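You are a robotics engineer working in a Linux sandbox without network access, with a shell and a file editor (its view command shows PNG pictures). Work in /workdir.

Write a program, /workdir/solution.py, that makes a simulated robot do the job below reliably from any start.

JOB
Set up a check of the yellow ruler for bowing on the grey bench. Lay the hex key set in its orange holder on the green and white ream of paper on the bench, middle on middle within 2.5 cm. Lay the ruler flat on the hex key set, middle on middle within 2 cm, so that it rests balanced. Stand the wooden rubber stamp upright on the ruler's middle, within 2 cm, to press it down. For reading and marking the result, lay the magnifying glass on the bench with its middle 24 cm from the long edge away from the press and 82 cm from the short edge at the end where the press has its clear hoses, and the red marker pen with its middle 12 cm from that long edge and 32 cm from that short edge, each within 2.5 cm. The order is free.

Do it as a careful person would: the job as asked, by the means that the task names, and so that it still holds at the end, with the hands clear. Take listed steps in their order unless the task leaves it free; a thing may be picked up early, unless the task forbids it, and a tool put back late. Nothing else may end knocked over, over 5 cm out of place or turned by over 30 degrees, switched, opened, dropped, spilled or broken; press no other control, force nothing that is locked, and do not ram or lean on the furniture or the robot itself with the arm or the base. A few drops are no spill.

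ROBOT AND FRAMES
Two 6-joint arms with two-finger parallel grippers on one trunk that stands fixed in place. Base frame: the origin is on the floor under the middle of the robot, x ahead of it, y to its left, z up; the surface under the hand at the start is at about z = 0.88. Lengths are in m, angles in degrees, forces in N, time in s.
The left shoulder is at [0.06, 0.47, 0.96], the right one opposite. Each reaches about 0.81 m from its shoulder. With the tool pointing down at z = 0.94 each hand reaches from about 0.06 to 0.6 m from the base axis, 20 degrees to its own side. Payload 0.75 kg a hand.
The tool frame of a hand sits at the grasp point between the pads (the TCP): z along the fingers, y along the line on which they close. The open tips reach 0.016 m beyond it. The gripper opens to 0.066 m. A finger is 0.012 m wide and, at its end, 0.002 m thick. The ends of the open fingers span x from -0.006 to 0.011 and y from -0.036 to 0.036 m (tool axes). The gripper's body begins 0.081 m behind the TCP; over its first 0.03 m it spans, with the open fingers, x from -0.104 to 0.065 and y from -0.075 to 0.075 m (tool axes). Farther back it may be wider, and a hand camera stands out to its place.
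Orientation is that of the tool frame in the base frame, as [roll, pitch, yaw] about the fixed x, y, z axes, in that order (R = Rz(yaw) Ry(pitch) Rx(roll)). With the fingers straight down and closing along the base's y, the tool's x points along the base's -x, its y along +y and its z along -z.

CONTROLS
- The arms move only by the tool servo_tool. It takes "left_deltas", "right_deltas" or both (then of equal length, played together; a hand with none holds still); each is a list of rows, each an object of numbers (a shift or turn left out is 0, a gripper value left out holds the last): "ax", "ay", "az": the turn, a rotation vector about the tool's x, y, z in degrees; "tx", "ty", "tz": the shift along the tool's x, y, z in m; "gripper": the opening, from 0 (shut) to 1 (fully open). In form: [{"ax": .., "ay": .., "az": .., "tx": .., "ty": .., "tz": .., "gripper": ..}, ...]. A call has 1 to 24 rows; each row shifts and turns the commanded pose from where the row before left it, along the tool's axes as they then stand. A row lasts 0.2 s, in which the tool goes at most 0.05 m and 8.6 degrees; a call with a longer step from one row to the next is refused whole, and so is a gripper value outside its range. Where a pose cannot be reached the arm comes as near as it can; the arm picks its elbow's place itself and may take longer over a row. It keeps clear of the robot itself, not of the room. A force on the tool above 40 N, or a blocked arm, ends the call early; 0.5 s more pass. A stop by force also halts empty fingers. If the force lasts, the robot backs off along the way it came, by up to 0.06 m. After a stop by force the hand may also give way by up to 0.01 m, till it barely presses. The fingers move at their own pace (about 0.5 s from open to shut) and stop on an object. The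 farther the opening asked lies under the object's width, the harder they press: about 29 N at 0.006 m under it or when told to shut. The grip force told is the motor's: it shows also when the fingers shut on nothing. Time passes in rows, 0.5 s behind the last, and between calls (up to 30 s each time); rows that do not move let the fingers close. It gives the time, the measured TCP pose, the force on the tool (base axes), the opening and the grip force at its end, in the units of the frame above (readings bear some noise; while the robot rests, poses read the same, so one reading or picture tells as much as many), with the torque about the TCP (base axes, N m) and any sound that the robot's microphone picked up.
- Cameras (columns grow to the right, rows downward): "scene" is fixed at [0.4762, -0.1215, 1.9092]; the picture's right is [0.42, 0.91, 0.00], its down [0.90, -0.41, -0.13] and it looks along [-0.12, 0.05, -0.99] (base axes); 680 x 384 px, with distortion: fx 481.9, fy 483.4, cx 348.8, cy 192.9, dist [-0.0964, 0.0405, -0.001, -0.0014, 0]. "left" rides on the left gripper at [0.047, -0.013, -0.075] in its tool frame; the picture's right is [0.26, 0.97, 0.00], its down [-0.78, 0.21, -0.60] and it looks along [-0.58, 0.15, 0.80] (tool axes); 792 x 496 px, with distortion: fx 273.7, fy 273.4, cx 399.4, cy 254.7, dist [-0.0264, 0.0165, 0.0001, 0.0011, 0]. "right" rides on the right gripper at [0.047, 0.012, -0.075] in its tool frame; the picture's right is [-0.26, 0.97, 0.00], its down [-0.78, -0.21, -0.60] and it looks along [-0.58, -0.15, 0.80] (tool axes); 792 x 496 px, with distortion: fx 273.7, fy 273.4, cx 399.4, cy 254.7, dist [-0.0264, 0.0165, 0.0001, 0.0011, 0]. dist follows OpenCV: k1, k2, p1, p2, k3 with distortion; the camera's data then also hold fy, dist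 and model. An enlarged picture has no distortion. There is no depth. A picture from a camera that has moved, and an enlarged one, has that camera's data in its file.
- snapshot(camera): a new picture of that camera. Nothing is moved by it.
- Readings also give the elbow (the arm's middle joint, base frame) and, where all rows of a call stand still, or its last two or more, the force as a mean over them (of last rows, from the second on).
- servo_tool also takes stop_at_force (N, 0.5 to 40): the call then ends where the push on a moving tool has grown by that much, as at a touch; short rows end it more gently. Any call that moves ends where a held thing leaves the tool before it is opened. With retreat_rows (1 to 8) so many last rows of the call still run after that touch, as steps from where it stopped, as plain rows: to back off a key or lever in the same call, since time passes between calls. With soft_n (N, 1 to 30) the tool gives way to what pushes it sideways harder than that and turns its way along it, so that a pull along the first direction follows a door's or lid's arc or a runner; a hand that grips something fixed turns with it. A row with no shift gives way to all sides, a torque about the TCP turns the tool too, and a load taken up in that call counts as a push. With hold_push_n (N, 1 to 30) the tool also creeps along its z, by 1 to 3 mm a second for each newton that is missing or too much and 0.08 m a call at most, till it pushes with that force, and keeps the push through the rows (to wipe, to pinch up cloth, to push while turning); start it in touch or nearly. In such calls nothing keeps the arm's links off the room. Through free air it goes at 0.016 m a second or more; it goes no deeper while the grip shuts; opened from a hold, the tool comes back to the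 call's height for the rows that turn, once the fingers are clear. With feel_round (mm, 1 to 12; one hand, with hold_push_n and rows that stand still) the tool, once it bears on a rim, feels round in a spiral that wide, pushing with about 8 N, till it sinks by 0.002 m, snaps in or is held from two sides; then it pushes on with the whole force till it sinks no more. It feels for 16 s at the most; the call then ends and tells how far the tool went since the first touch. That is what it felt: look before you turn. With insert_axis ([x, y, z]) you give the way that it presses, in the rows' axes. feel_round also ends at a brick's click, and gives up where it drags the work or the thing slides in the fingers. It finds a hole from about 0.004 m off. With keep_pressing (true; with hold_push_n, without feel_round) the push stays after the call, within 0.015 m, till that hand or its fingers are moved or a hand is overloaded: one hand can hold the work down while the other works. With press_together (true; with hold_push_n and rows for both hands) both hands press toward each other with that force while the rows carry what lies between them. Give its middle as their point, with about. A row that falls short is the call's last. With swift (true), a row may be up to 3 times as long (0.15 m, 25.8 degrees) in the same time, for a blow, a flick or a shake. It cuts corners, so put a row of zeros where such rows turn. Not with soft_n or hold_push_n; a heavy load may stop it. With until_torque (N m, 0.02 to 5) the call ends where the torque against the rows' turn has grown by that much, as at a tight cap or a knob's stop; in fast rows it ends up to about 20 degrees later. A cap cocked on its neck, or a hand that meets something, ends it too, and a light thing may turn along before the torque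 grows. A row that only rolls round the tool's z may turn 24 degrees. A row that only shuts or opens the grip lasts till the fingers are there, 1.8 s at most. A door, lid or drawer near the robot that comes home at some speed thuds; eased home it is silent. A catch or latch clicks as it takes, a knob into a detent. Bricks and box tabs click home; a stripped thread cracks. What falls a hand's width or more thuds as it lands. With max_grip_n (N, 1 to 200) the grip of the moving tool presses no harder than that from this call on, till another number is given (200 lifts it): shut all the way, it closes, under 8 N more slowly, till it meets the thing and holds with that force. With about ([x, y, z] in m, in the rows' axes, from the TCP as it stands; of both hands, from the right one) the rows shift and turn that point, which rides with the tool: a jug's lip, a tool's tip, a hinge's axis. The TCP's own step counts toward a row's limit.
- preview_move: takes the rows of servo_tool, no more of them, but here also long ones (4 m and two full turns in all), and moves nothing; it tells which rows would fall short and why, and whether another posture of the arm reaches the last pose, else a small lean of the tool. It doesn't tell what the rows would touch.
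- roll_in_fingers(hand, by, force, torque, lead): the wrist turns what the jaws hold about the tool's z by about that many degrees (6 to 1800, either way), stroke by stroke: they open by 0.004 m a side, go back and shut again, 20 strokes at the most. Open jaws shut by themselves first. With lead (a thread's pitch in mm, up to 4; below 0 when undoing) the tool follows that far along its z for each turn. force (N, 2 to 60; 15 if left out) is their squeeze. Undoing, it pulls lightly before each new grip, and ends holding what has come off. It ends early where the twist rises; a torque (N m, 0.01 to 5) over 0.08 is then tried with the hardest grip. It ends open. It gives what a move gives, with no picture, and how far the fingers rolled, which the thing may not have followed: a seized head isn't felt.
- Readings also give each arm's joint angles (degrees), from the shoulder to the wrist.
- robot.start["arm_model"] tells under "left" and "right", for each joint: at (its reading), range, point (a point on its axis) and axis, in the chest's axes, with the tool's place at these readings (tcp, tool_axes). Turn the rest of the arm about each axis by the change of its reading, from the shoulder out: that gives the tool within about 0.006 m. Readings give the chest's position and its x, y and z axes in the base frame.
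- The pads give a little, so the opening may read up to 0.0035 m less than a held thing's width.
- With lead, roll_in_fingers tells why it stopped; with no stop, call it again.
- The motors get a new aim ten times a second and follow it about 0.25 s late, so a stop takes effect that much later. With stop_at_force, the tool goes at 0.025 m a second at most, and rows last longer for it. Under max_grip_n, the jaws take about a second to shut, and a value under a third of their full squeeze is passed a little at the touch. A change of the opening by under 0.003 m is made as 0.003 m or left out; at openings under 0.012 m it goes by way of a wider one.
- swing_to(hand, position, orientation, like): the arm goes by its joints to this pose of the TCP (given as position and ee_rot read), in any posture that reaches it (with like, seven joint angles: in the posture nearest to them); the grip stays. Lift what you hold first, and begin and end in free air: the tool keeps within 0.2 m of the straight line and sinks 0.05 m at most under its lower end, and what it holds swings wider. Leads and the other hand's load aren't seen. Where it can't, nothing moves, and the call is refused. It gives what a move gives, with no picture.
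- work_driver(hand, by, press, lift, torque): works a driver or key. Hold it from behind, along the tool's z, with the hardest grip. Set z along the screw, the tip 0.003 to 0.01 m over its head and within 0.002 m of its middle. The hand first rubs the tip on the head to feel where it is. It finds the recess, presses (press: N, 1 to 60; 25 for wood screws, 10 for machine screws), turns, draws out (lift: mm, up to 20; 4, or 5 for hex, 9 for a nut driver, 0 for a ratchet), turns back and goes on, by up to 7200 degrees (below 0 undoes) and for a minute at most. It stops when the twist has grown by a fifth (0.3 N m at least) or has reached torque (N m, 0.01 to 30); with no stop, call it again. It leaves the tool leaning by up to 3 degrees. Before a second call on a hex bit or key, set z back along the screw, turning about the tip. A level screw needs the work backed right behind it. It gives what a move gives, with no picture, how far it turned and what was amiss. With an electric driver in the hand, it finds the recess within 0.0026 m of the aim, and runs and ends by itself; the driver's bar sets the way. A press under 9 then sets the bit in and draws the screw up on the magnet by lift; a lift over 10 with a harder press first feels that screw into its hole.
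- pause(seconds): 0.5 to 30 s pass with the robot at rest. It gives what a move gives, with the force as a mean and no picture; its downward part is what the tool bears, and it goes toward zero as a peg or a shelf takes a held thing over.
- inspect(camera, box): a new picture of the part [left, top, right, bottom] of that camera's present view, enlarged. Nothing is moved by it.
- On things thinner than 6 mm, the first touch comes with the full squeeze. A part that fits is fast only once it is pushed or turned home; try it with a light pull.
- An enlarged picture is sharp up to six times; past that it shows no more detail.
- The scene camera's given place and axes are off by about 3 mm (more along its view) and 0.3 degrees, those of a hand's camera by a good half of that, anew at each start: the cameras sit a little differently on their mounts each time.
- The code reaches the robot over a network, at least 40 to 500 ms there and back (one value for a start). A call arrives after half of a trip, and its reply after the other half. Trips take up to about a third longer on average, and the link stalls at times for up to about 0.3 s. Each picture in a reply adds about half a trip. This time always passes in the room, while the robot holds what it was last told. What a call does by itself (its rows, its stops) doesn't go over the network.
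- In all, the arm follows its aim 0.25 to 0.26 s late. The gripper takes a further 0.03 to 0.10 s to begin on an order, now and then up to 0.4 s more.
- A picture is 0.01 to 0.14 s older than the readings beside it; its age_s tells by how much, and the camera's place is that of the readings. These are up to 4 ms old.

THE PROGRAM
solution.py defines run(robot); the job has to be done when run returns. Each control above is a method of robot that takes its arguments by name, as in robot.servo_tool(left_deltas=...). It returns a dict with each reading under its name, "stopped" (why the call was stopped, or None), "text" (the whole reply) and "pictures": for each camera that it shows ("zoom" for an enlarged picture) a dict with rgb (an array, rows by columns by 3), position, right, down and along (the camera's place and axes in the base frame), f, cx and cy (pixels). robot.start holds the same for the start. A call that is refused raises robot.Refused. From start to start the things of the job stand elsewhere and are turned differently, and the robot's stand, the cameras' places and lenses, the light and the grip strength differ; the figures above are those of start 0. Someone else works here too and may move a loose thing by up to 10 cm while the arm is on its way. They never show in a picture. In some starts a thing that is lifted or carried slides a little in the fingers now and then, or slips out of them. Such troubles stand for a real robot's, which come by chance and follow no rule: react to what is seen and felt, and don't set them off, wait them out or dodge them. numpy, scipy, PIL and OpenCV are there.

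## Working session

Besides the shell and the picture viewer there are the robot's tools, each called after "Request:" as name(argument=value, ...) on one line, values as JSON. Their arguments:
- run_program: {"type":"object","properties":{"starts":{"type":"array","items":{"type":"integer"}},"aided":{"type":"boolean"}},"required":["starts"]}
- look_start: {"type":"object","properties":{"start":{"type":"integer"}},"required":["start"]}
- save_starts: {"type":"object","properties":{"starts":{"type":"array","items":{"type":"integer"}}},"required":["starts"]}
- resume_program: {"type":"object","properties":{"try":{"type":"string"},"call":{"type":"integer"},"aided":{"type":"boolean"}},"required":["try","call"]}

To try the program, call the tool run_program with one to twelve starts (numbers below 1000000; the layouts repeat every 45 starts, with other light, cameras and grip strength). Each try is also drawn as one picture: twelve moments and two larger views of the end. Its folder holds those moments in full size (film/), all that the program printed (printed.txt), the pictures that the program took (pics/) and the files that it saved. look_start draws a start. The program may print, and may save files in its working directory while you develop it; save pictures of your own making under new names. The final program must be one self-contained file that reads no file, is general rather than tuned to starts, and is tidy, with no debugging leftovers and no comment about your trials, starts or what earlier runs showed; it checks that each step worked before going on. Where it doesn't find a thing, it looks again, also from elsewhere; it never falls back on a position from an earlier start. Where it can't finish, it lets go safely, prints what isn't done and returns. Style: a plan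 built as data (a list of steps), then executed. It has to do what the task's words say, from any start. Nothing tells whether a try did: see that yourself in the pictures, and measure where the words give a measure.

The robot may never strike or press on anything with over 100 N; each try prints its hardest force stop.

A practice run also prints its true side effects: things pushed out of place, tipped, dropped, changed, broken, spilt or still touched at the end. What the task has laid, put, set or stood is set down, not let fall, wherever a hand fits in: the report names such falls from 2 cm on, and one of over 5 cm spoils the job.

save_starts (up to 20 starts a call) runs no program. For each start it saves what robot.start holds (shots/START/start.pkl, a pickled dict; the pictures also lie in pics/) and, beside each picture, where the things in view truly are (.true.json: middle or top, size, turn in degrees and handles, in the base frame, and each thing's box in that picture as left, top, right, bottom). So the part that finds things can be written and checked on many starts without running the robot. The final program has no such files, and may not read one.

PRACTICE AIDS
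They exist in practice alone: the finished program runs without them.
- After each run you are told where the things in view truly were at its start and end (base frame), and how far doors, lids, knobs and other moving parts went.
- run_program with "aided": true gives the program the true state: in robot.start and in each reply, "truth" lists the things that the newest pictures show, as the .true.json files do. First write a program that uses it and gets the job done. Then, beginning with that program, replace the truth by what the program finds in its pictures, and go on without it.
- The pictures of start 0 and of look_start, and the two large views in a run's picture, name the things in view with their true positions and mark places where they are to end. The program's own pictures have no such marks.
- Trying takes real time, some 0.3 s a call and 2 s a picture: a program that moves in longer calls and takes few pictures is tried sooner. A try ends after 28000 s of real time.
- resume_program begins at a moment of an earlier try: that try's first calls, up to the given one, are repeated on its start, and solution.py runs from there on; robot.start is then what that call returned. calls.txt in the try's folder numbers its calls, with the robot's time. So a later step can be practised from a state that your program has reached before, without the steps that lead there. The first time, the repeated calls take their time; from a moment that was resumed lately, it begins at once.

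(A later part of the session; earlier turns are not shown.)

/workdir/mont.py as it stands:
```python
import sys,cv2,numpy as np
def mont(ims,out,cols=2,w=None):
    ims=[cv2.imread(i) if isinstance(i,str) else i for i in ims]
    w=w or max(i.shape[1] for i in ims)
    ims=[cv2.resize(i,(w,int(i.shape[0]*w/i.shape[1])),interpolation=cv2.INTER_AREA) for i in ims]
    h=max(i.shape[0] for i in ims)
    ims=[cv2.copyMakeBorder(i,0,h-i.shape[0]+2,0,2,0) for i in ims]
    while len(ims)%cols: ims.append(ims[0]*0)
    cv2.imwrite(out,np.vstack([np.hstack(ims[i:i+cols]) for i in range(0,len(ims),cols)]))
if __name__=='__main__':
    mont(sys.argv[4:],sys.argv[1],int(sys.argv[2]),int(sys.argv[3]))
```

View /workdir/pics/a.png

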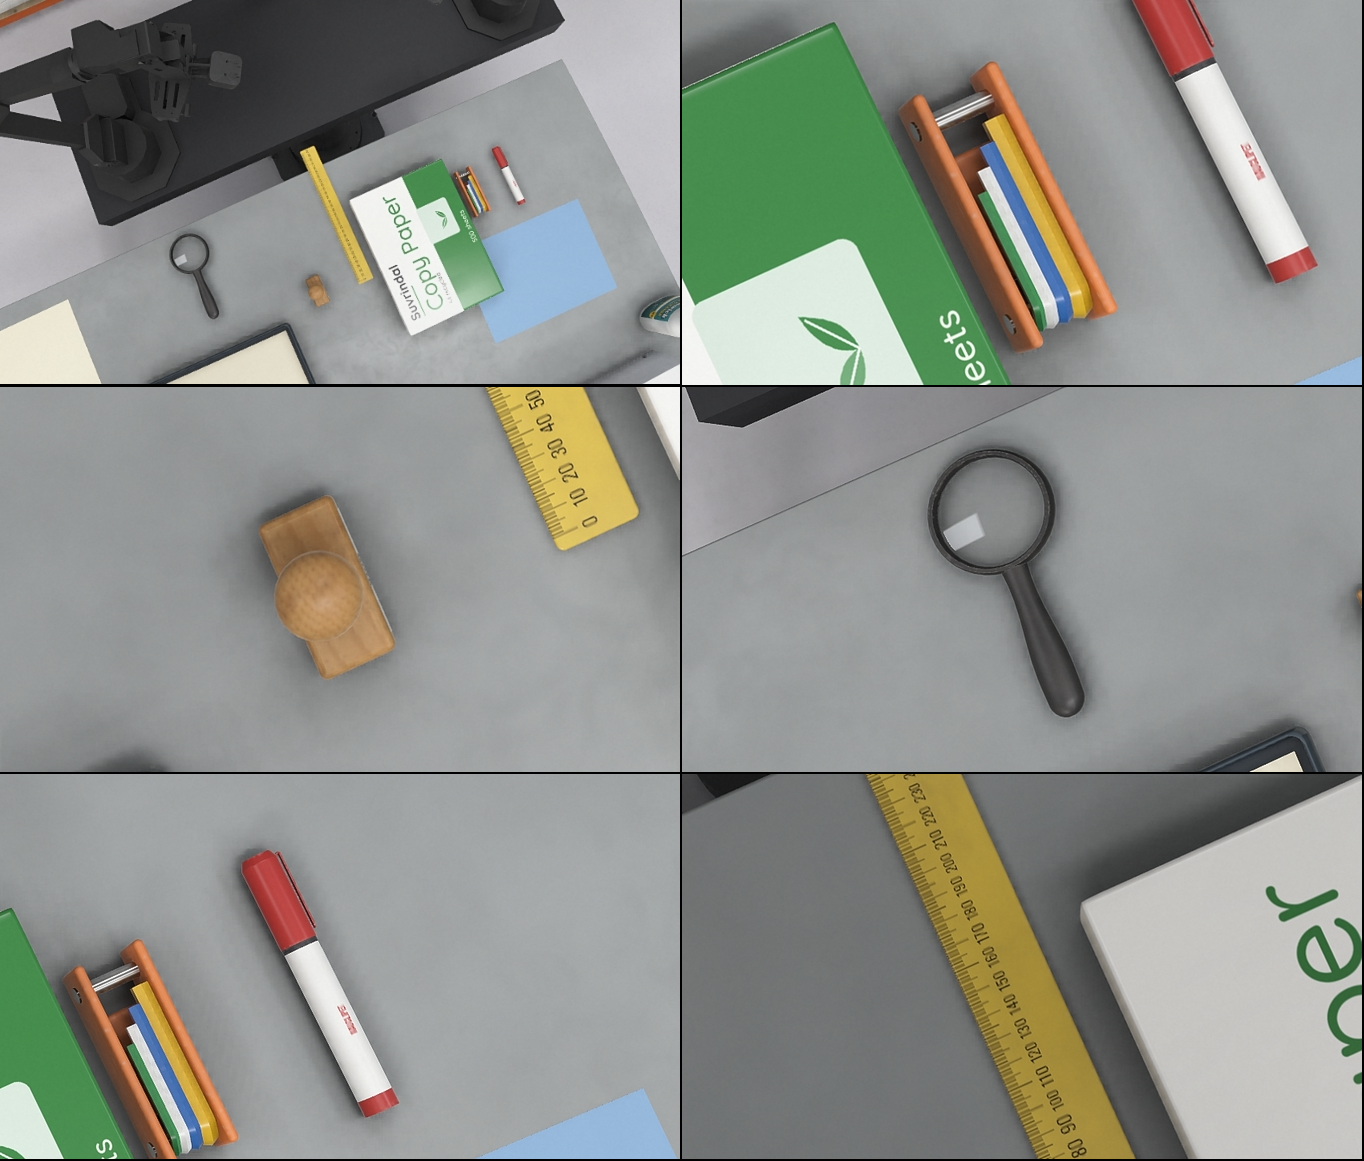

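View /workdir/pics/b.png

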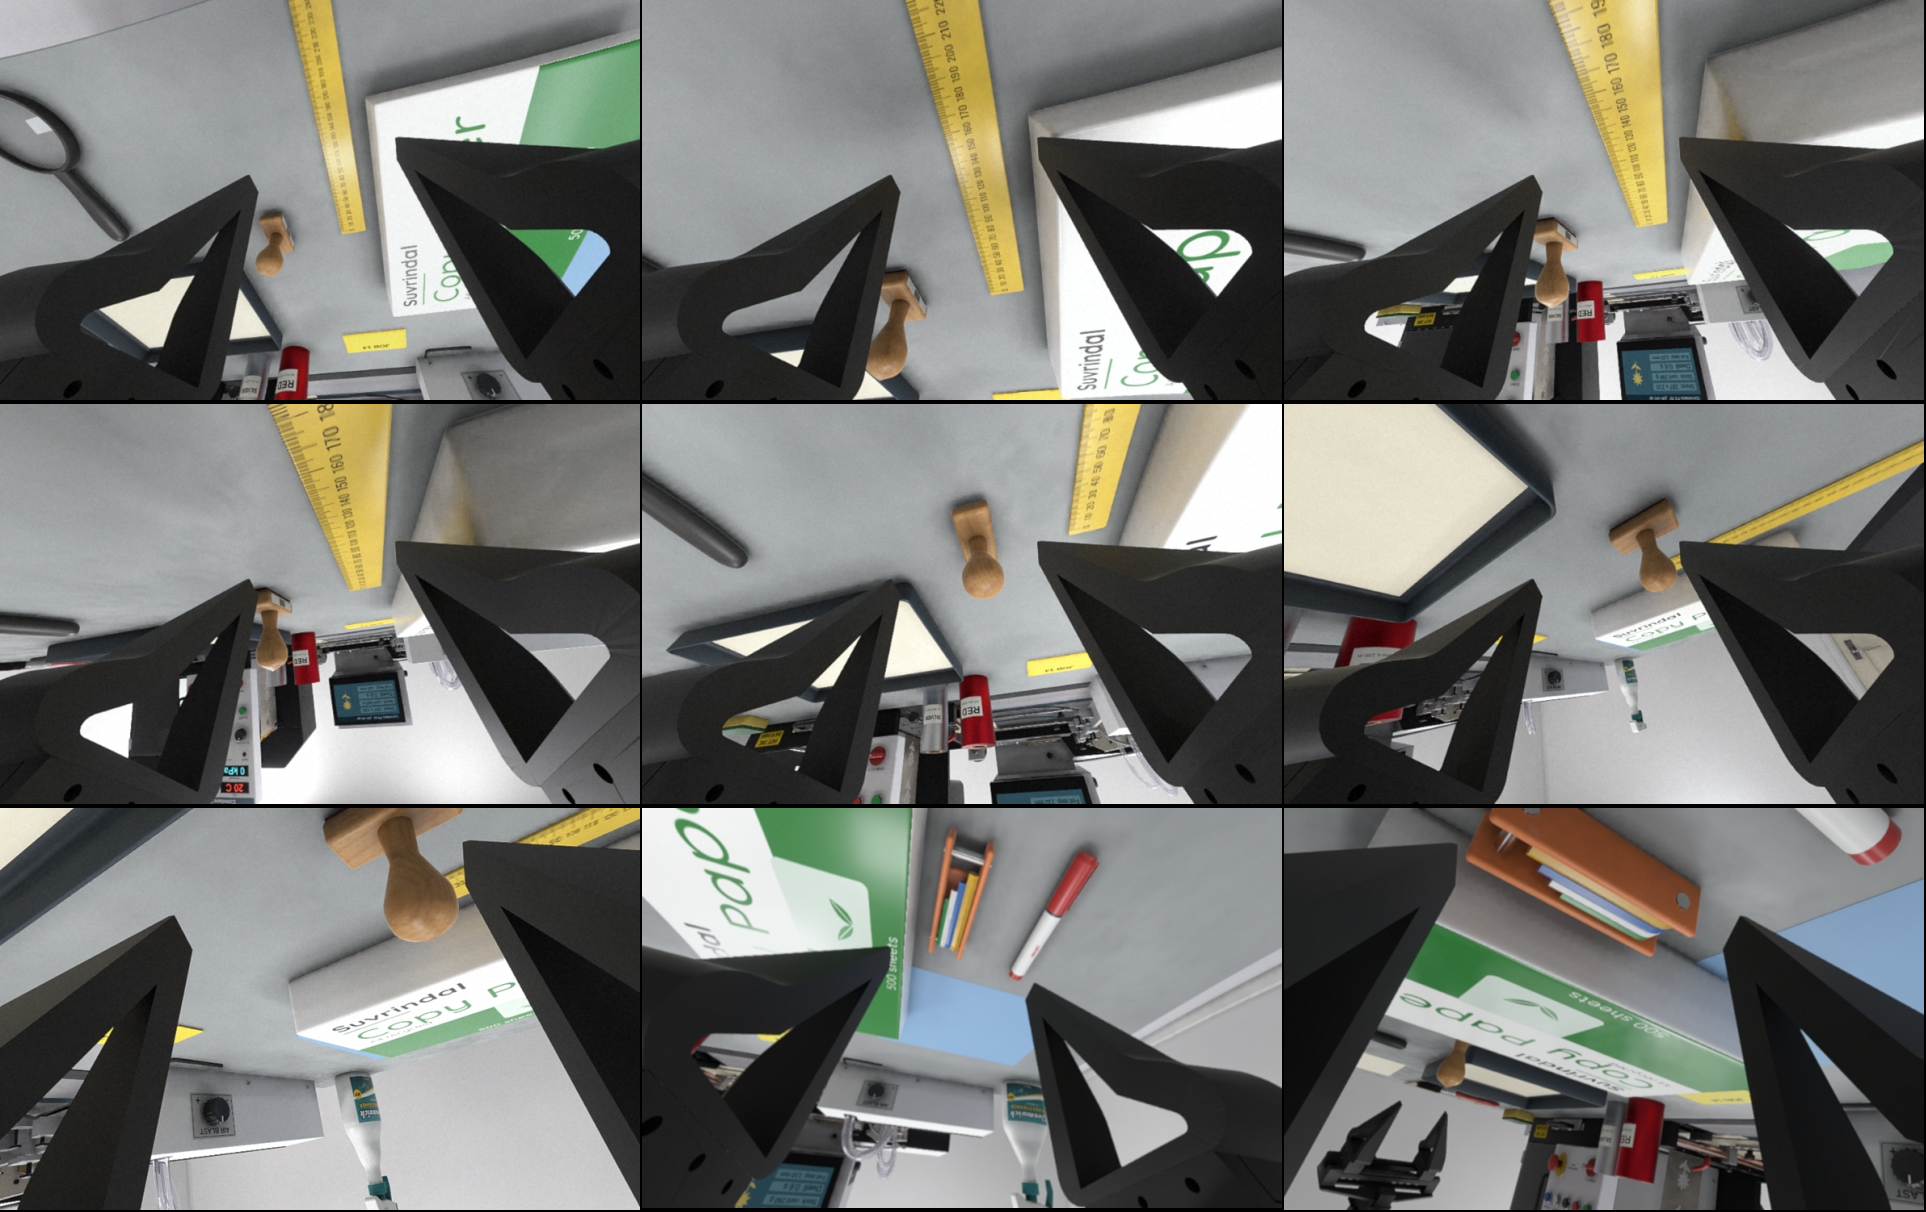

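```bash
cd /workdir; cat > solution.py <<'E'
import numpy as np, pickle, time
from scipy.spatial.transform import Rotation as Rot
LOG=[]
def rec(tag,r):
    LOG.append((tag,r))
    s=f"{tag}: t={r.get('t')} stop={r.get('stopped')}"
    for h in ('right',):
        if h+'_position' in r: s+=f" | {h[0]} {r[h+'_position']} {r[h+'_ee_rot']} F{r[h+'_force']} w{r[h+'_width']}"
    print(s); return r
def tool(yaw,lean,roll=0):
    return (Rot.from_euler('z',yaw,degrees=True)*Rot.from_euler('y',180-lean,degrees=True)*Rot.from_euler('z',roll,degrees=True))
def eul(R): return [float(v) for v in R.as_euler('xyz',degrees=True)]
def proj(p,X):
    d=np.array(X)-p['position']; z=d@p['along']; x=d@p['right']/z; y=d@p['down']/z
    k=p['dist']; r2=x*x+y*y; g=1+k[0]*r2+k[1]*r2*r2
    return p['cx']+p['f']*x*g, p['cy']+p['fy']*y*g
def run(robot):
    s=rec('start',robot.start)
    rec('parkL',robot.swing_to(hand='left',position=[0.10,0.25,1.12],orientation=eul(tool(-60,0))))
    p=s['pictures']['scene']
    for roll in (0,90,180):
        r=rec('side',robot.swing_to(hand='right',position=[0.46,-0.11,1.1],orientation=eul(tool(50,90,roll))))
        r=rec('p',robot.pause(seconds=1))
        u,v=proj(p,np.array(r['right_position'])-0.08*np.array([0.64,0.77,0]))
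        rec('zoom',robot.inspect(camera='scene',box=[int(u-120),int(v-68),int(u+120),int(v+68)]))
    rec('free',robot.swing_to(hand='right',position=[0.5,0.0,1.02],orientation=eul(tool(45,20))))
    for g in (1,0.8,0.65,0.52,0.45,0.3,0):
        rec('grip',robot.servo_tool(right_deltas=[{'gripper':g}]))
        rec('pic',robot.snapshot(camera='right'))
    rec('grip',robot.servo_tool(right_deltas=[{'gripper':1}]))
    # contact test
    rec('free',robot.swing_to(hand='right',position=[0.38,-0.28,0.94],orientation=eul(tool(0,0))))
    for i in range(20):
        r=rec('dn3mm',robot.servo_tool(right_deltas=[{'tz':0.003}]))
        if i%5==4: rec('pic',robot.snapshot(camera='right'))
        if r['stopped']: break
    for i in range(10):
        r=rec('up3mm',robot.servo_tool(right_deltas=[{'tz':-0.003}]))
    rec('free',robot.swing_to(hand='right',position=[0.38,-0.28,0.94],orientation=eul(tool(0,0))))
    r=rec('force',robot.servo_tool(right_deltas=[{'tz':0.003}]*24,stop_at_force=5))
    print(r['text'])
    r=rec('zero',robot.servo_tool(right_deltas=[{}]))
    r=rec('force',robot.servo_tool(right_deltas=[{'tz':0.003}]*10,stop_at_force=5))
    r=rec('up',robot.servo_tool(right_deltas=[{'tz':-0.01}]*3))
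    pickle.dump(LOG,open('log.pkl','wb'))
E

```

```text
(no output)
```

Request:
run_program(starts=[0])

```text
start 0: the program crashed; ended at 17 s after 11 calls; force stops 0; side effects: none; picture: runs/006_start0/film.png
truly, at the start (base frame, m): hex key set middle [0.459, 0.183, 0.894], turned 180.0 degrees; ream of paper middle [0.52, 0.04, 0.906], turned 180.0 degrees; ruler middle [0.381, -0.101, 0.881], turned 180.0 degrees; rubber stamp middle [0.512, -0.202, 0.919], turned 180.0 degrees; magnifying glass middle [0.383, -0.42, 0.889], turned 180.0 degrees; layout bench top [0.62, -0.28, 0.88], turned 180.0 degrees; marker pen middle [0.46, 0.276, 0.889], turned 180.0 degrees
truly, at the end (base frame, m): hex key set middle [0.459, 0.183, 0.894], turned 180.0 degrees; ream of paper middle [0.52, 0.04, 0.906], turned 180.0 degrees; ruler middle [0.381, -0.101, 0.881], turned 180.0 degrees; rubber stamp middle [0.512, -0.202, 0.919], turned 180.0 degrees; magnifying glass middle [0.383, -0.42, 0.889], turned 180.0 degrees; layout bench top [0.62, -0.28, 0.88], turned 180.0 degrees; marker pen middle [0.46, 0.276, 0.889], turned 180.0 degrees; index card middle [0.84, -0.1, 0.881], turned -90.0 degrees; finished work tray middle [0.665, -0.445, 0.895], turned -90.0 degrees; gold flower proof card middle [0.665, -0.445, 0.884], its own corners [[0.56, -0.297, 0.884], [0.56, -0.594, 0.884], [0.77, -0.594, 0.884], [0.77, -0.297, 0.884]], 100% lying open
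start: t=0.0 stop=None | r [0.3127, -0.1667, 1.0592] [-179.4, -0.4, 180.0] F[0.4, 0.1, 1.1] w0.066
parkL: t=1.6 stop=None | r [0.3131, -0.1668, 1.0591] [-179.3, -0.3, 180.0] F[0.6, 1.0, 1.3] w0.066
side: t=4.9 stop=None | r [0.4638, -0.1068, 1.0811] [172.9, 87.9, -137.4] F[11.8, 11.5, -0.9] w0.066
p: t=6.6 stop=None | r [0.4635, -0.107, 1.081] [173.3, 87.9, -137.0] F[10.6, 9.6, -1.2] w0.066
zoom: t=None stop=None
side: t=8.8 stop=None | r [0.4633, -0.1076, 1.081] [92.2, -0.2, 140.0] F[9.8, 8.4, -3.4] w0.066
p: t=10.5 stop=None | r [0.4631, -0.1078, 1.0811] [92.2, -0.2, 140.0] F[7.9, 5.2, -2.7] w0.066
zoom: t=None stop=None
side: t=15.0 stop=None | r [0.463, -0.1082, 1.0815] [-155.5, -87.8, 25.4] F[6.1, 4.9, -4.4] w0.066
p: t=16.7 stop=None | r [0.4629, -0.1083, 1.0816] [-156.1, -87.8, 26.0] F[6.0, 4.8, -2.6] w0.066
zoom: t=None stop=None
Traceback (most recent call last):
  File "solution.py", line 26, in run
    rec('free',robot.swing_to(hand='right',position=[0.5,0.0,1.02],orientation=eul(tool(45,20))))
               ~~~~~~~~~~~~~~^^^^^^^^^^^^^^^^^^^^^^^^^^^^^^^^^^^^^^^^^^^^^^^^^^^^^^^^^^^^^^^^^^^
Refused: it found no way there; nothing moved
```

```bash
cd /workdir; sed -i "s/position=\[0.5,0.0,1.02\]/position=[0.45,-0.05,1.02]/; s/for roll in (0,90,180)/for roll in ()/" solution.py;  P=runs/006_start0/pics; python3 mont.py pics/a.png 2 680 $P/*zoom.png
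```

```text
(no output)
```

Request:
run_program(starts=[0], aided=true)

```text
start 0: the program ran to its end; ended at 48 s after 57 calls; force stops 0; side effects: none; picture: runs/007_start0/film.png
truly, at the start (base frame, m): hex key set middle [0.459, 0.183, 0.894], turned 180.0 degrees; ream of paper middle [0.52, 0.04, 0.906], turned 180.0 degrees; ruler middle [0.381, -0.101, 0.881], turned 180.0 degrees; rubber stamp middle [0.512, -0.202, 0.919], turned 180.0 degrees; magnifying glass middle [0.383, -0.42, 0.889], turned 180.0 degrees; layout bench top [0.62, -0.28, 0.88], turned 180.0 degrees; marker pen middle [0.46, 0.276, 0.889], turned 180.0 degrees
truly, at the end (base frame, m): hex key set middle [0.459, 0.183, 0.894], turned 180.0 degrees; ream of paper middle [0.52, 0.04, 0.906], turned 180.0 degrees; ruler middle [0.381, -0.101, 0.881], turned 180.0 degrees; rubber stamp middle [0.512, -0.202, 0.919], turned 180.0 degrees; magnifying glass middle [0.383, -0.42, 0.889], turned 180.0 degrees; layout bench top [0.62, -0.28, 0.88], turned 180.0 degrees; marker pen middle [0.46, 0.276, 0.889], turned 180.0 degrees; finished work tray middle [0.665, -0.445, 0.895], turned -90.0 degrees; gold flower proof card middle [0.665, -0.445, 0.884], its own corners [[0.56, -0.297, 0.884], [0.56, -0.594, 0.884], [0.77, -0.594, 0.884], [0.77, -0.297, 0.884]], 100% lying open
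, 0.8977] [179.9, 0.0, 179.2] F[-5.6, -3.0, -7.4] w0.0659
up3mm: t=36.9 stop=None | r [0.3781, -0.282, 0.8985] [-179.9, -0.3, 179.2] F[-3.4, -0.7, -9.1] w0.0659
up3mm: t=37.8 stop=None | r [0.3787, -0.2818, 0.9005] [-179.8, -0.4, 179.2] F[-2.1, -0.5, -9.5] w0.0659
up3mm: t=38.6 stop=None | r [0.3784, -0.2819, 0.9036] [-179.8, -0.4, 179.2] F[-1.6, -1.6, -9.7] w0.0659
up3mm: t=39.5 stop=None | r [0.3789, -0.2817, 0.9062] [-179.8, -0.4, 179.2] F[-1.9, -0.9, -9.3] w0.0659
up3mm: t=40.3 stop=None | r [0.3786, -0.282, 0.9091] [-179.8, -0.4, 179.2] F[-1.7, 0.2, -9.3] w0.0659
up3mm: t=41.2 stop=None | r [0.3785, -0.2821, 0.9131] [-179.8, -0.4, 179.2] F[-1.2, -1.8, -9.4] w0.0659
up3mm: t=42.1 stop=None | r [0.378, -0.2825, 0.9157] [-179.8, -0.4, 179.2] F[-1.8, -1.0, -9.4] w0.0659
free: t=43.0 stop=None | r [0.3771, -0.2828, 0.9257] [-178.9, -1.7, 179.8] F[-3.5, -4.0, -8.8] w0.0659
force: t=44.4 stop=stopped in row 4 (right hand): the force on the tool changed by as much as was asked; the commanded pose now lies on the row's line, as far along as the tool got | r [0.3791, -0.2812, 0.9258] [-179.3, -1.2, 179.9] F[1.0, 0.0, -0.3] w0.0659
t: 44.4
left_position: [0.1005, 0.2484, 1.1155]
left_ee_rot: [179.8, -1.0, 120.1]
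left_force: [0.2, 0.1, -0.5]
left_torque: [0.0, 0.09, -0.05]
left_width: 0.066
left_grasp_force: 0.0
left_joint angles: [79.5, -23.7, 0.0, 102.8, 0.1, 101.9, 19.6]
left_elbow: [0.048, 0.5349, 1.2589]
right_position: [0.3791, -0.2812, 0.9258]
right_ee_rot: [-179.3, -1.2, 179.9]
right_force: [1.0, 0.0, -0.3]
right_torque: [-0.04, -0.09, 0.02]
right_width: 0.0659
right_grasp_force: 0.1
right_joint angles: [30.6, 8.2, 0.0, 106.0, 0.0, 67.2, 30.7]
right_elbow: [0.1479, -0.418, 1.2481]
right joints allow a turn about the tool's z of: [140.0, -200.0]
chest position: [-0.0001, -0.0, 0.96]
chest axes: [[1.0, 0.0, 0.0], [0.0, 1.0, 0.0], [0.0, 0.0, 1.0]]
stopped in row 4 (right hand): the force on the tool changed by as much as was asked; the commanded pose now lies on the row's line, as far along as the tool got
zero: t=45.2 stop=None | r [0.379, -0.2812, 0.9258] [-179.3, -1.2, 179.8] F[0.1, 0.7, -0.4] w0.0659
force: t=46.5 stop=stopped in row 3 (right hand): the force on the tool changed by as much as was asked; the commanded pose now lies on the row's line, as far along as the tool got | r [0.3795, -0.281, 0.9256] [-179.4, -1.0, 179.8] F[-2.8, -1.1, -1.9] w0.0659
up: t=47.7 stop=None | r [0.377, -0.2826, 0.9455] [-178.7, -2.2, 179.8] F[-1.9, -0.3, -9.5] w0.0659
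```

View /workdir/pics/a.png

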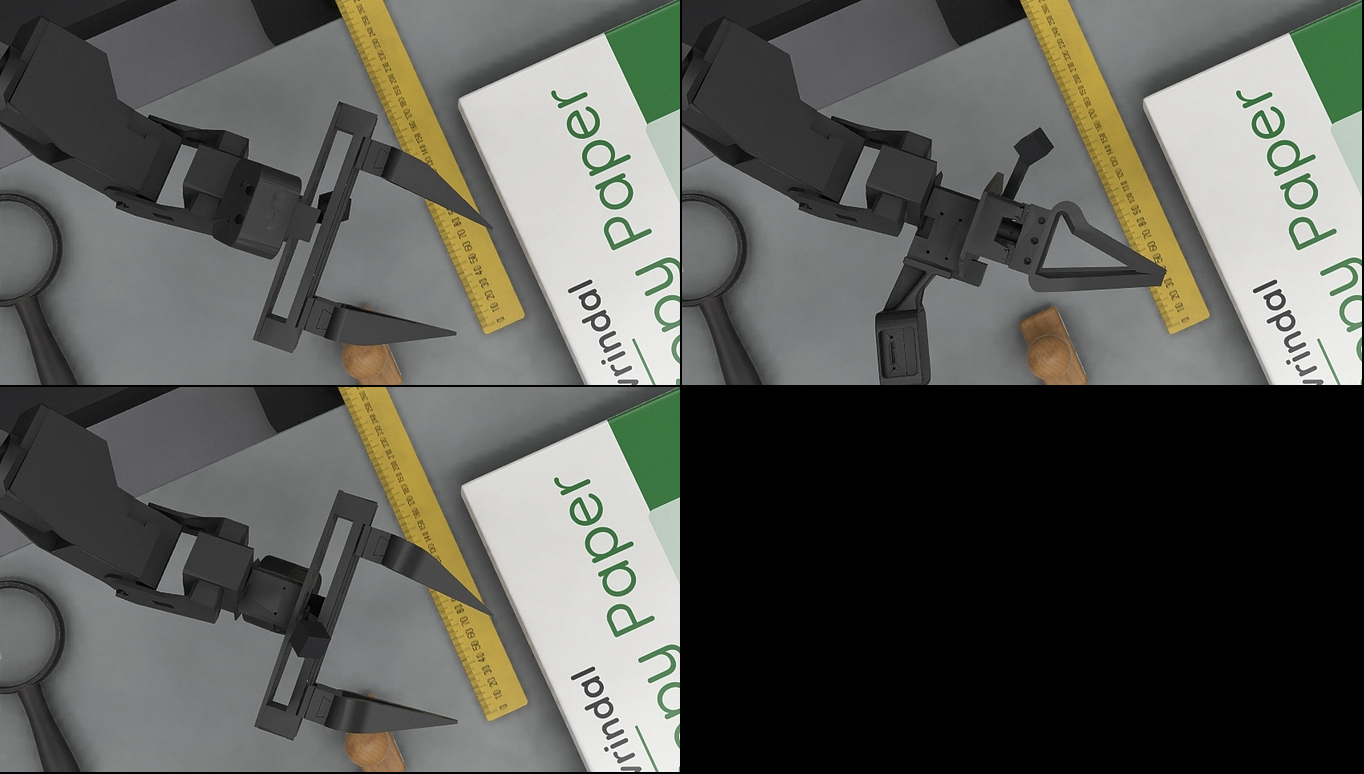

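```bash
cd /workdir; grep -E "dn3mm|up3mm|grip|free" runs/007_start0/printed.txt | cut -c1-120 | sed 's/stop=None | r//' | head -34; cat > prof.py <<'E'
import json,cv2,numpy as np,glob
from scipy.spatial.transform import Rotation as Rot
fs=sorted(glob.glob('runs/006_start0/pics/*zoom.png'))
poses=[([0.4635,-0.107,1.081],[173.3,87.9,-137.0],1),([0.4631,-0.1078,1.0811],[92.2,-0.2,140.0],0)]
out=[]
for f,(p,e,ax) in zip(fs,poses):
    c=json.load(open(f[:-3]+'json')); im=cv2.imread(f)
    R=Rot.from_euler('xyz',e,degrees=True).as_matrix()
    S=4000
    zz,yy=np.meshgrid(np.arange(-0.21,0.04,1/S),np.arange(-0.12,0.09,1/S))
    X=np.array(p)+zz[...,None]*R[:,2]+yy[...,None]*R[:,ax]
    if ax==0: X=X+np.array([0,0,0.035])
    d=X-c['position']; z=d@c['along']
    o=cv2.remap(im,(c['cx']+c['f']*(d@c['right'])/z).astype('f4'),(c['cy']+c['f']*(d@c['down'])/z).astype('f4'),cv2.INTER_CUBIC)
    o=np.clip(255*(o/255.)**0.6,0,255).astype('u1')
    for k in range(-21,4):
        x=int((k*.01+.21)*S); cv2.line(o,(x,0),(x,o.shape[0]),(0,0,255) if k%5==0 else (200,200,0),1); cv2.putText(o,str(k),(x,12),0,.4,(0,0,0))
    for k in range(-12,9):
        y=int((k*.01+.12)*S); cv2.line(o,(0,y),(o.shape[1],y),(0,0,255) if k%5==0 else (200,200,0),1); cv2.putText(o,str(k),(0,y),0,.4,(0,0,0))
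    out.append(o)
cv2.imwrite('pics/a.png',np.hstack(out))
E
python3 prof.py
```

```text
free: t=3.1  [0.4457, -0.0519, 1.0104] [-180.0, 18.4, -135.1] F[-16.5, -16.7, -6.1] w0.066
grip: t=4.0  [0.4464, -0.0515, 1.0104] [180.0, 18.5, -135.1] F[-15.8, -17.1, -5.5] w0.066
grip: t=5.3  [0.447, -0.0517, 1.0108] [-180.0, 18.6, -135.1] F[-16.8, -17.2, -5.9] w0.053
grip: t=6.6  [0.4486, -0.0504, 1.0107] [-180.0, 18.7, -135.1] F[-18.3, -19.1, -9.4] w0.043
grip: t=7.9  [0.4488, -0.0504, 1.0108] [-179.9, 18.7, -135.1] F[-5.7, -6.0, -1.4] w0.034
grip: t=9.0  [0.4489, -0.0505, 1.0107] [-179.9, 18.7, -135.1] F[-6.8, -8.0, -1.9] w0.03
grip: t=10.1  [0.4491, -0.0505, 1.0107] [-179.8, 18.7, -135.1] F[-12.2, -12.8, -5.9] w0.02
grip: t=11.4  [0.4492, -0.0504, 1.0105] [-179.8, 18.7, -135.1] F[-6.1, -6.8, -1.1] w0.0
grip: t=12.9  [0.4491, -0.0499, 1.0103] [180.0, 18.8, -135.1] F[-6.1, -6.0, -1.7] w0.0659
free: t=14.7  [0.3795, -0.2793, 0.9282] [-178.9, -1.8, -179.5] F[14.1, 8.2, 0.7] w0.0659
dn3mm: t=15.6  [0.3787, -0.2799, 0.9258] [-179.1, -1.7, -179.6] F[13.2, 8.1, 2.3] w0.0659
dn3mm: t=16.5  [0.3796, -0.2804, 0.925] [-179.2, -1.4, -179.7] F[10.6, 6.9, 3.0] w0.0659
dn3mm: t=17.3  [0.3795, -0.2802, 0.9232] [-179.3, -1.3, -179.7] F[10.1, 5.4, 2.2] w0.0659
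dn3mm: t=18.2  [0.3797, -0.2802, 0.9222] [-179.4, -1.1, -179.7] F[8.5, 4.7, 3.7] w0.0659
dn3mm: t=19.1  [0.3802, -0.28, 0.9209] [-179.6, -0.8, -179.7] F[6.9, 5.1, 4.7] w0.0659
dn3mm: t=20.2  [0.3791, -0.2808, 0.9186] [-179.6, -0.8, -179.7] F[6.8, 3.7, 5.0] w0.0659
dn3mm: t=21.0  [0.3798, -0.2809, 0.9174] [-179.7, -0.6, -179.8] F[4.6, 3.2, 5.3] w0.0659
dn3mm: t=21.9  [0.3809, -0.2803, 0.9157] [-179.9, -0.3, -179.8] F[2.9, 2.8, 7.1] w0.0659
dn3mm: t=22.7  [0.3805, -0.2803, 0.9132] [-179.9, -0.3, -179.8] F[2.2, 1.4, 7.3] w0.0659
dn3mm: t=23.6  [0.3802, -0.2807, 0.9096] [-179.9, -0.3, -179.8] F[2.8, 1.3, 6.6] w0.0659
dn3mm: t=24.7  [0.3798, -0.281, 0.907] [-179.9, -0.3, -179.8] F[3.0, 2.4, 7.4] w0.0659
dn3mm: t=25.6  [0.3805, -0.2806, 0.9037] [-179.9, -0.3, -179.8] F[2.7, 2.3, 6.5] w0.0659
dn3mm: t=26.4  [0.3807, -0.2803, 0.9013] [-179.9, -0.4, -179.8] F[3.4, 1.4, 6.4] w0.0659
dn3mm: t=27.3  [0.3808, -0.2805, 0.8973] [-179.9, -0.3, -179.9] F[3.2, 0.6, 7.6] w0.0659
dn3mm: t=28.1  [0.3809, -0.2803, 0.8961] [-179.9, -0.3, -179.9] F[6.1, 2.0, 11.9] w0.066
dn3mm: t=29.3  [0.3812, -0.2803, 0.896] [-179.9, -0.2, 179.9] F[7.3, 4.0, 17.9] w0.066
dn3mm: t=30.1  [0.3813, -0.2803, 0.896] [180.0, 0.0, 179.7] F[5.2, 2.2, 22.4] w0.066
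dn3mm: t=31.0  [0.3814, -0.2803, 0.896] [179.9, 0.2, 179.5] F[1.9, 0.9, 27.8] w0.066
dn3mm: t=31.8  [0.3817, -0.2803, 0.8959] [179.7, 0.5, 179.3] F[2.0, 1.0, 32.9] w0.066
dn3mm: t=32.7  [0.3817, -0.2804, 0.8958] [179.6, 0.8, 179.3] F[-0.2, 0.9, 38.7] w0.066
up3mm: t=34.3  [0.3811, -0.2804, 0.8966] [179.5, 0.8, 179.1] F[-1.3, 0.6, -1.4] w0.0659
up3mm: t=35.2  [0.38, -0.2812, 0.8967] [179.7, 0.4, 179.2] F[-3.0, -0.2, -5.1] w0.0659
up3mm: t=36.0  [0.3791, -0.2817, 0.8977] [179.9, 0.0, 179.2] F[-5.6, -3.0, -7.4] w0.0659
up3mm: t=36.9  [0.3781, -0.282, 0.8985] [-179.9, -0.3, 179.2] F[-3.4, -0.7, -9.1] w0.0659
```

View /workdir/pics/a.png

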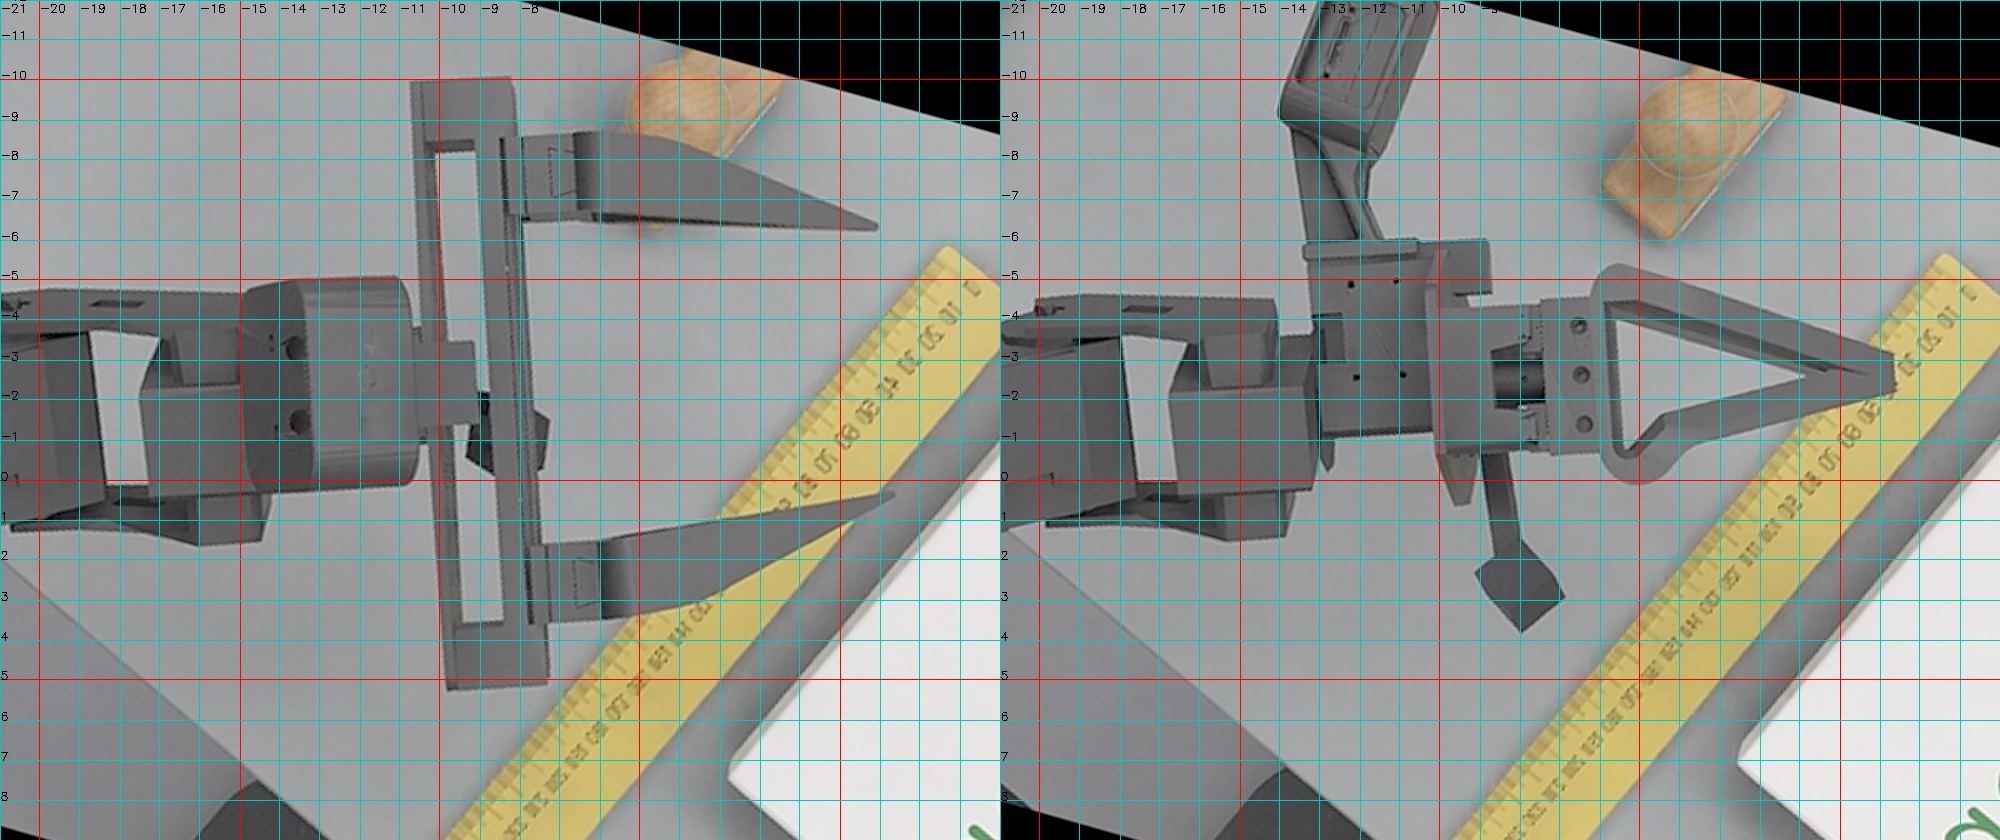

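```bash
cd /workdir
cat > kin.py <<'E'
import numpy as np
from scipy.spatial.transform import Rotation as Rot
def rz(a): c,s=np.cos(a),np.sin(a); return np.array([[c,-s,0],[s,c,0],[0,0,1.]])
def ry(a): c,s=np.cos(a),np.sin(a); return np.array([[c,0,s],[0,1.,0],[-s,0,c]])
def tool(yaw,lean): return rz(np.radians(yaw))@ry(np.radians(180-lean))
def eul(R): return [float(v) for v in Rot.from_matrix(R).as_euler('xyz',degrees=True)]
SH={'left':np.array([.06,.47,.96]),'right':np.array([.06,-.47,.96])}
L1,L2,L3,OFF=0.30594,0.3,0.1997,np.arctan2(.06,.3)
def canon(hand,q):
    q=np.radians(np.delete(np.array(q,float),2))
    return q*np.array([-1,1,1,-1,1,-1]) if hand=='left' else q
def fk(hand,q,jac=False):
    R1=rz(q[0]); e=SH[hand]+R1@ry(q[1]+OFF)@[0,0,L1]
    R3=R1@ry(q[1]+q[2]); w=e+R3[:,2]*L2
    R4=R3@rz(q[3]); R=R4@ry(q[4])@rz(q[5]); p=w+R[:,2]*L3
    if not jac: return p,R
    ax=np.array([[0,0,1],R1[:,1],R1[:,1],R3[:,2],R4[:,1],R[:,2]]); pt=np.array([SH[hand],SH[hand],e,w,w,w])
    return p,R,np.vstack([np.cross(ax,p-pt).T,ax.T]),pt
def ik(hand,p,R):
    w=np.array(p)-R[:,2]*L3-SH[hand]; q1=np.arctan2(w[1],w[0]); r=np.hypot(w[0],w[1]); d=np.linalg.norm(w)
    if d>L1+L2-1e-4: return None
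    b=np.arccos((d*d-L1*L1-L2*L2)/(2*L1*L2)); a=np.arctan2(r,w[2])-np.arctan2(L2*np.sin(b),L1+L2*np.cos(b))
    M=(rz(q1)@ry(a+b)).T@R
    return np.array([q1,a-OFF,b+OFF,np.arctan2(M[1,2],M[0,2]),np.arccos(M[2,2]),np.arctan2(M[2,1],-M[2,0])])
E
cat > body.py <<'E'
import pickle
LOG=[]
def rec(tag,r,**k):
    r=dict(r); r.update(k); r.pop('text',None); LOG.append((tag,r)); return r
def proj(p,X):
    d=np.array(X)-p['position']; z=d@p['along']; x=d@p['right']/z; y=d@p['down']/z
    k=p['dist']; r2=x*x+y*y; g=1+k[0]*r2+k[1]*r2*r2
    return p['cx']+p['f']*x*g, p['cy']+p['fy']*y*g
def run(robot):
    s=rec('start',robot.start)
    park=lambda h: robot.swing_to(hand=h,position=[0.10,0.25 if h=='left' else -0.25,1.12],orientation=eul(tool(-60 if h=='left' else 60,0)))
    park('left'); park('right')
    r=rec('scene',robot.snapshot(camera='scene')); p=r['pictures']['scene']
    T={t['name']:t for t in r['truth']}; c=np.array(T['ream of paper']['centre'])
    for x in (0.36,0.68):
        for dy in (-0.45,0,0.35):
            u,v=proj(p,[x,c[1]+dy,0.88]); w=p['f']*0.36/(p['position'][2]-.88)
            rec('zoom',robot.inspect(camera='scene',box=[int(max(0,u-w)),int(max(0,v-w*.7)),int(min(680,u+w)),int(min(384,v+w*.7))]))
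    rng=np.random.default_rng(1)
    for h in ('right','left'):
        n=0; sg=1 if h=='right' else -1
        while n<20:
            P=np.array([rng.uniform(.28,.6),c[1]-sg*rng.uniform(-.05,.35),rng.uniform(1.02,1.12)])
            head=np.degrees(np.arctan2(*(P-SH[h])[1::-1]))
            R=tool(rng.uniform(0,1.2)*head,rng.uniform(-20,40)); q=ik(h,P,R)
            if q is None or q[2]<np.radians(28) or q[4]>np.radians(120): continue
            try: r=robot.swing_to(hand=h,position=list(P),orientation=eul(R))
            except robot.Refused as e: print(e); continue
            n+=1
            for k in range(2 if n%2 else 1):
                if k:
                    d=rng.normal(size=6); d[:3]*=.04/np.linalg.norm(d[:3]); d[3:]*=8/np.linalg.norm(d[3:]); d[2]=-abs(d[2])
                    dR=Rot.from_rotvec(d[3:],degrees=True); b=-dR.inv().apply(d[:3])
                    r=robot.servo_tool(**{h+'_deltas':[dict(zip(('tx','ty','tz','ax','ay','az'),map(float,d))),{},dict(zip(('tx','ty','tz','ax','ay','az'),map(float,np.r_[b,-d[3:]])))]})
                r=robot.pause(seconds=0.6)
                rec('view',r,hand=h,cmd=(P,R),pic=robot.snapshot(camera=h)['pictures'][h])
        park(h)
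    pickle.dump(LOG,open('log.pkl','wb'))
E
cat kin.py body.py > solution.py; python3 -c "
from kin import *
q=canon('left',[60.47, 17.56, 0.0, 62.45, 0.13, 100.67, 60.29]);p,R=fk('left',q);print(p,eul(R),np.degrees(ik('left',p,R)))
q=canon('right',[50.24, 7.39, 0.0, 80.91, -0.07, 92.42, 50.16]);p,R=fk('right',q);print(p,eul(R),np.degrees(ik('right',p,R)))"
```

```text
[0.27687182 0.08624482 1.08027462] [179.47285544395314, -0.44819712081196295, 179.79875014744647] [-60.47  17.56  62.45  -0.13 100.67 -60.29]
[ 0.31310437 -0.16616422  1.05900542] [-179.40232226614512, -0.4075303111765814, -179.9246418656828] [ 5.024e+01  7.390e+00  8.091e+01 -7.000e-02  9.242e+01  5.016e+01]
```

Request:
run_program(starts=[0,5,12], aided=true)

```text
start 0: the program ran to its end; ended at 187 s after 191 calls; force stops 0; side effects: none; picture: runs/008_start0/film.png
truly, at the start (base frame, m): hex key set middle [0.459, 0.183, 0.894], turned 180.0 degrees; ream of paper middle [0.52, 0.04, 0.906], turned 180.0 degrees; ruler middle [0.381, -0.101, 0.881], turned 180.0 degrees; rubber stamp middle [0.512, -0.202, 0.919], turned 180.0 degrees; magnifying glass middle [0.383, -0.42, 0.889], turned 180.0 degrees; layout bench top [0.62, -0.28, 0.88], turned 180.0 degrees; marker pen middle [0.46, 0.276, 0.889], turned 180.0 degrees
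truly, at the end (base frame, m): hex key set middle [0.459, 0.183, 0.894], turned 180.0 degrees; ream of paper middle [0.52, 0.04, 0.906], turned 180.0 degrees; ruler middle [0.381, -0.101, 0.881], turned 180.0 degrees; rubber stamp middle [0.512, -0.202, 0.919], turned 180.0 degrees; magnifying glass middle [0.383, -0.42, 0.889], turned 180.0 degrees; layout bench top [0.62, -0.28, 0.88], turned 180.0 degrees; marker pen middle [0.46, 0.276, 0.889], turned 180.0 degrees
truly, parts that move: spray bottle trigger turns from 0 (shut) to 20 (open) degrees: -0 at the start, -0 to -0 on the way, -0 at the end; air blast knob turns from -120 (shut) to 120 (open) degrees: 0 at the start, 0 to 0 on the way, 0 at the end

start 5: the program ran to its end; ended at 211 s after 191 calls; force stops 0; side effects: none; picture: runs/008_start5/film.png
truly, at the start (base frame, m): hex key set middle [0.303, 0.177, 0.894], turned 180.0 degrees; ream of paper middle [0.505, -0.049, 0.906], turned -180.0 degrees; ruler middle [0.318, -0.2, 0.881], turned 180.0 degrees; rubber stamp middle [0.478, -0.246, 0.919], turned 180.0 degrees; magnifying glass middle [0.377, -0.42, 0.889], turned 180.0 degrees; layout bench top [0.57, -0.38, 0.88], turned 180.0 degrees; marker pen middle [0.34, 0.323, 0.889], turned 180.0 degrees; blank blue card middle [0.62, 0.145, 0.88], its own corners [[0.52, 0.297, 0.88], [0.51, 0.0, 0.88], [0.72, -0.007, 0.88], [0.73, 0.289, 0.88]], 100% lying open; finished work tray middle [0.615, -0.545, 0.895], turned -90.0 degrees; gold flower proof card middle [0.615, -0.545, 0.884], its own corners [[0.51, -0.397, 0.884], [0.51, -0.694, 0.884], [0.72, -0.694, 0.884], [0.72, -0.397, 0.884]], 100% lying open
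truly, at the end (base frame, m): hex key set middle [0.303, 0.177, 0.894], turned 180.0 degrees; ream of paper middle [0.505, -0.049, 0.906], turned -180.0 degrees; ruler middle [0.318, -0.2, 0.881], turned 180.0 degrees; rubber stamp middle [0.478, -0.246, 0.919], turned 180.0 degrees; magnifying glass middle [0.377, -0.42, 0.889], turned 180.0 degrees; layout bench top [0.57, -0.38, 0.88], turned 180.0 degrees; marker pen middle [0.34, 0.323, 0.889], turned 180.0 degrees
truly, parts that move: spray bottle trigger turns from 0 (shut) to 20 (open) degrees: -0 at the start, -0 to -0 on the way, -0 at the end; air blast knob turns from -120 (shut) to 120 (open) degrees: 0 at the start, 0 to 0 on the way, 0 at the end

start 12: the program ran to its end; ended at 167 s after 191 calls; force stops 0; side effects: none; picture: runs/008_start12/film.png
truly, at the start (base frame, m): hex key set middle [0.417, 0.187, 0.894], turned -180.0 degrees; ream of paper middle [0.553, -0.032, 0.906], turned 114.0 degrees; ruler middle [0.314, -0.196, 0.881], turned -180.0 degrees; rubber stamp middle [0.437, -0.283, 0.919], turned -180.0 degrees; magnifying glass middle [0.378, -0.395, 0.889], turned -180.0 degrees; layout bench top [0.57, -0.33, 0.88], turned -180.0 degrees; marker pen middle [0.388, 0.229, 0.889], turned -180.0 degrees; blank blue card middle [0.62, 0.195, 0.88], its own corners [[0.52, 0.347, 0.88], [0.51, 0.05, 0.88], [0.72, 0.043, 0.88], [0.73, 0.34, 0.88]], 100% lying open
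truly, at the end (base frame, m): hex key set middle [0.417, 0.187, 0.894], turned -180.0 degrees; ream of paper middle [0.553, -0.032, 0.906], turned 114.0 degrees; ruler middle [0.314, -0.196, 0.881], turned -180.0 degrees; rubber stamp middle [0.437, -0.283, 0.919], turned -180.0 degrees; magnifying glass middle [0.378, -0.395, 0.889], turned -180.0 degrees; layout bench top [0.57, -0.33, 0.88], turned -180.0 degrees; marker pen middle [0.388, 0.229, 0.889], turned -180.0 degrees
truly, parts that move: air blast knob turns from -120 (shut) to 120 (open) degrees: 0 at the start, 0 to 0 on the way, 0 at the end; spray bottle trigger turns from 0 (shut) to 20 (open) degrees: -0 at the start, -0 to -0 on the way, -0 at the end
```

```bash
cd /workdir; ls runs; df -h . | tail -1
```

```text
002_start1
005_start0
006_start0
007_start0
008_start0
008_start12
008_start5
/dev/vda        252G  1.9G   80G   3% /
```

Request:
look_start(start=23)

```text
t: 0.0
left_position: [0.2621, 0.1242, 1.118]
left_ee_rot: [179.5, -0.3, 179.8]
left_force: [0.9, 0.1, -0.3]
left_torque: [-0.07, -0.07, -0.01]
left_width: 0.066
left_grasp_force: 0.1
left_joint angles: [59.7, 10.2, 0.0, 65.7, 0.1, 104.7, 59.5]
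left_elbow: [0.117, 0.3739, 1.2448]
right_position: [0.2796, -0.0779, 1.1063]
right_ee_rot: [-179.4, -0.3, -180.0]
right_force: [0.1, 0.6, 0.2]
right_torque: [-0.07, 0.02, -0.01]
right_width: 0.066
right_grasp_force: 0.1
right_joint angles: [60.8, 21.5, 0.0, 51.2, 0.0, 108.0, 60.7]
right_elbow: [0.141, -0.326, 1.2172]
chest position: [0.0002, -0.0001, 0.9601]
chest axes: [[1.0, -0.0004, 0.0], [0.0004, 1.0, 0.0], [0.0, 0.0, 1.0]]
pictures: runs/009_start23/pics/000_scene.png, runs/009_start23/pics/000_right.png, runs/009_start23/pics/000_left.png
```

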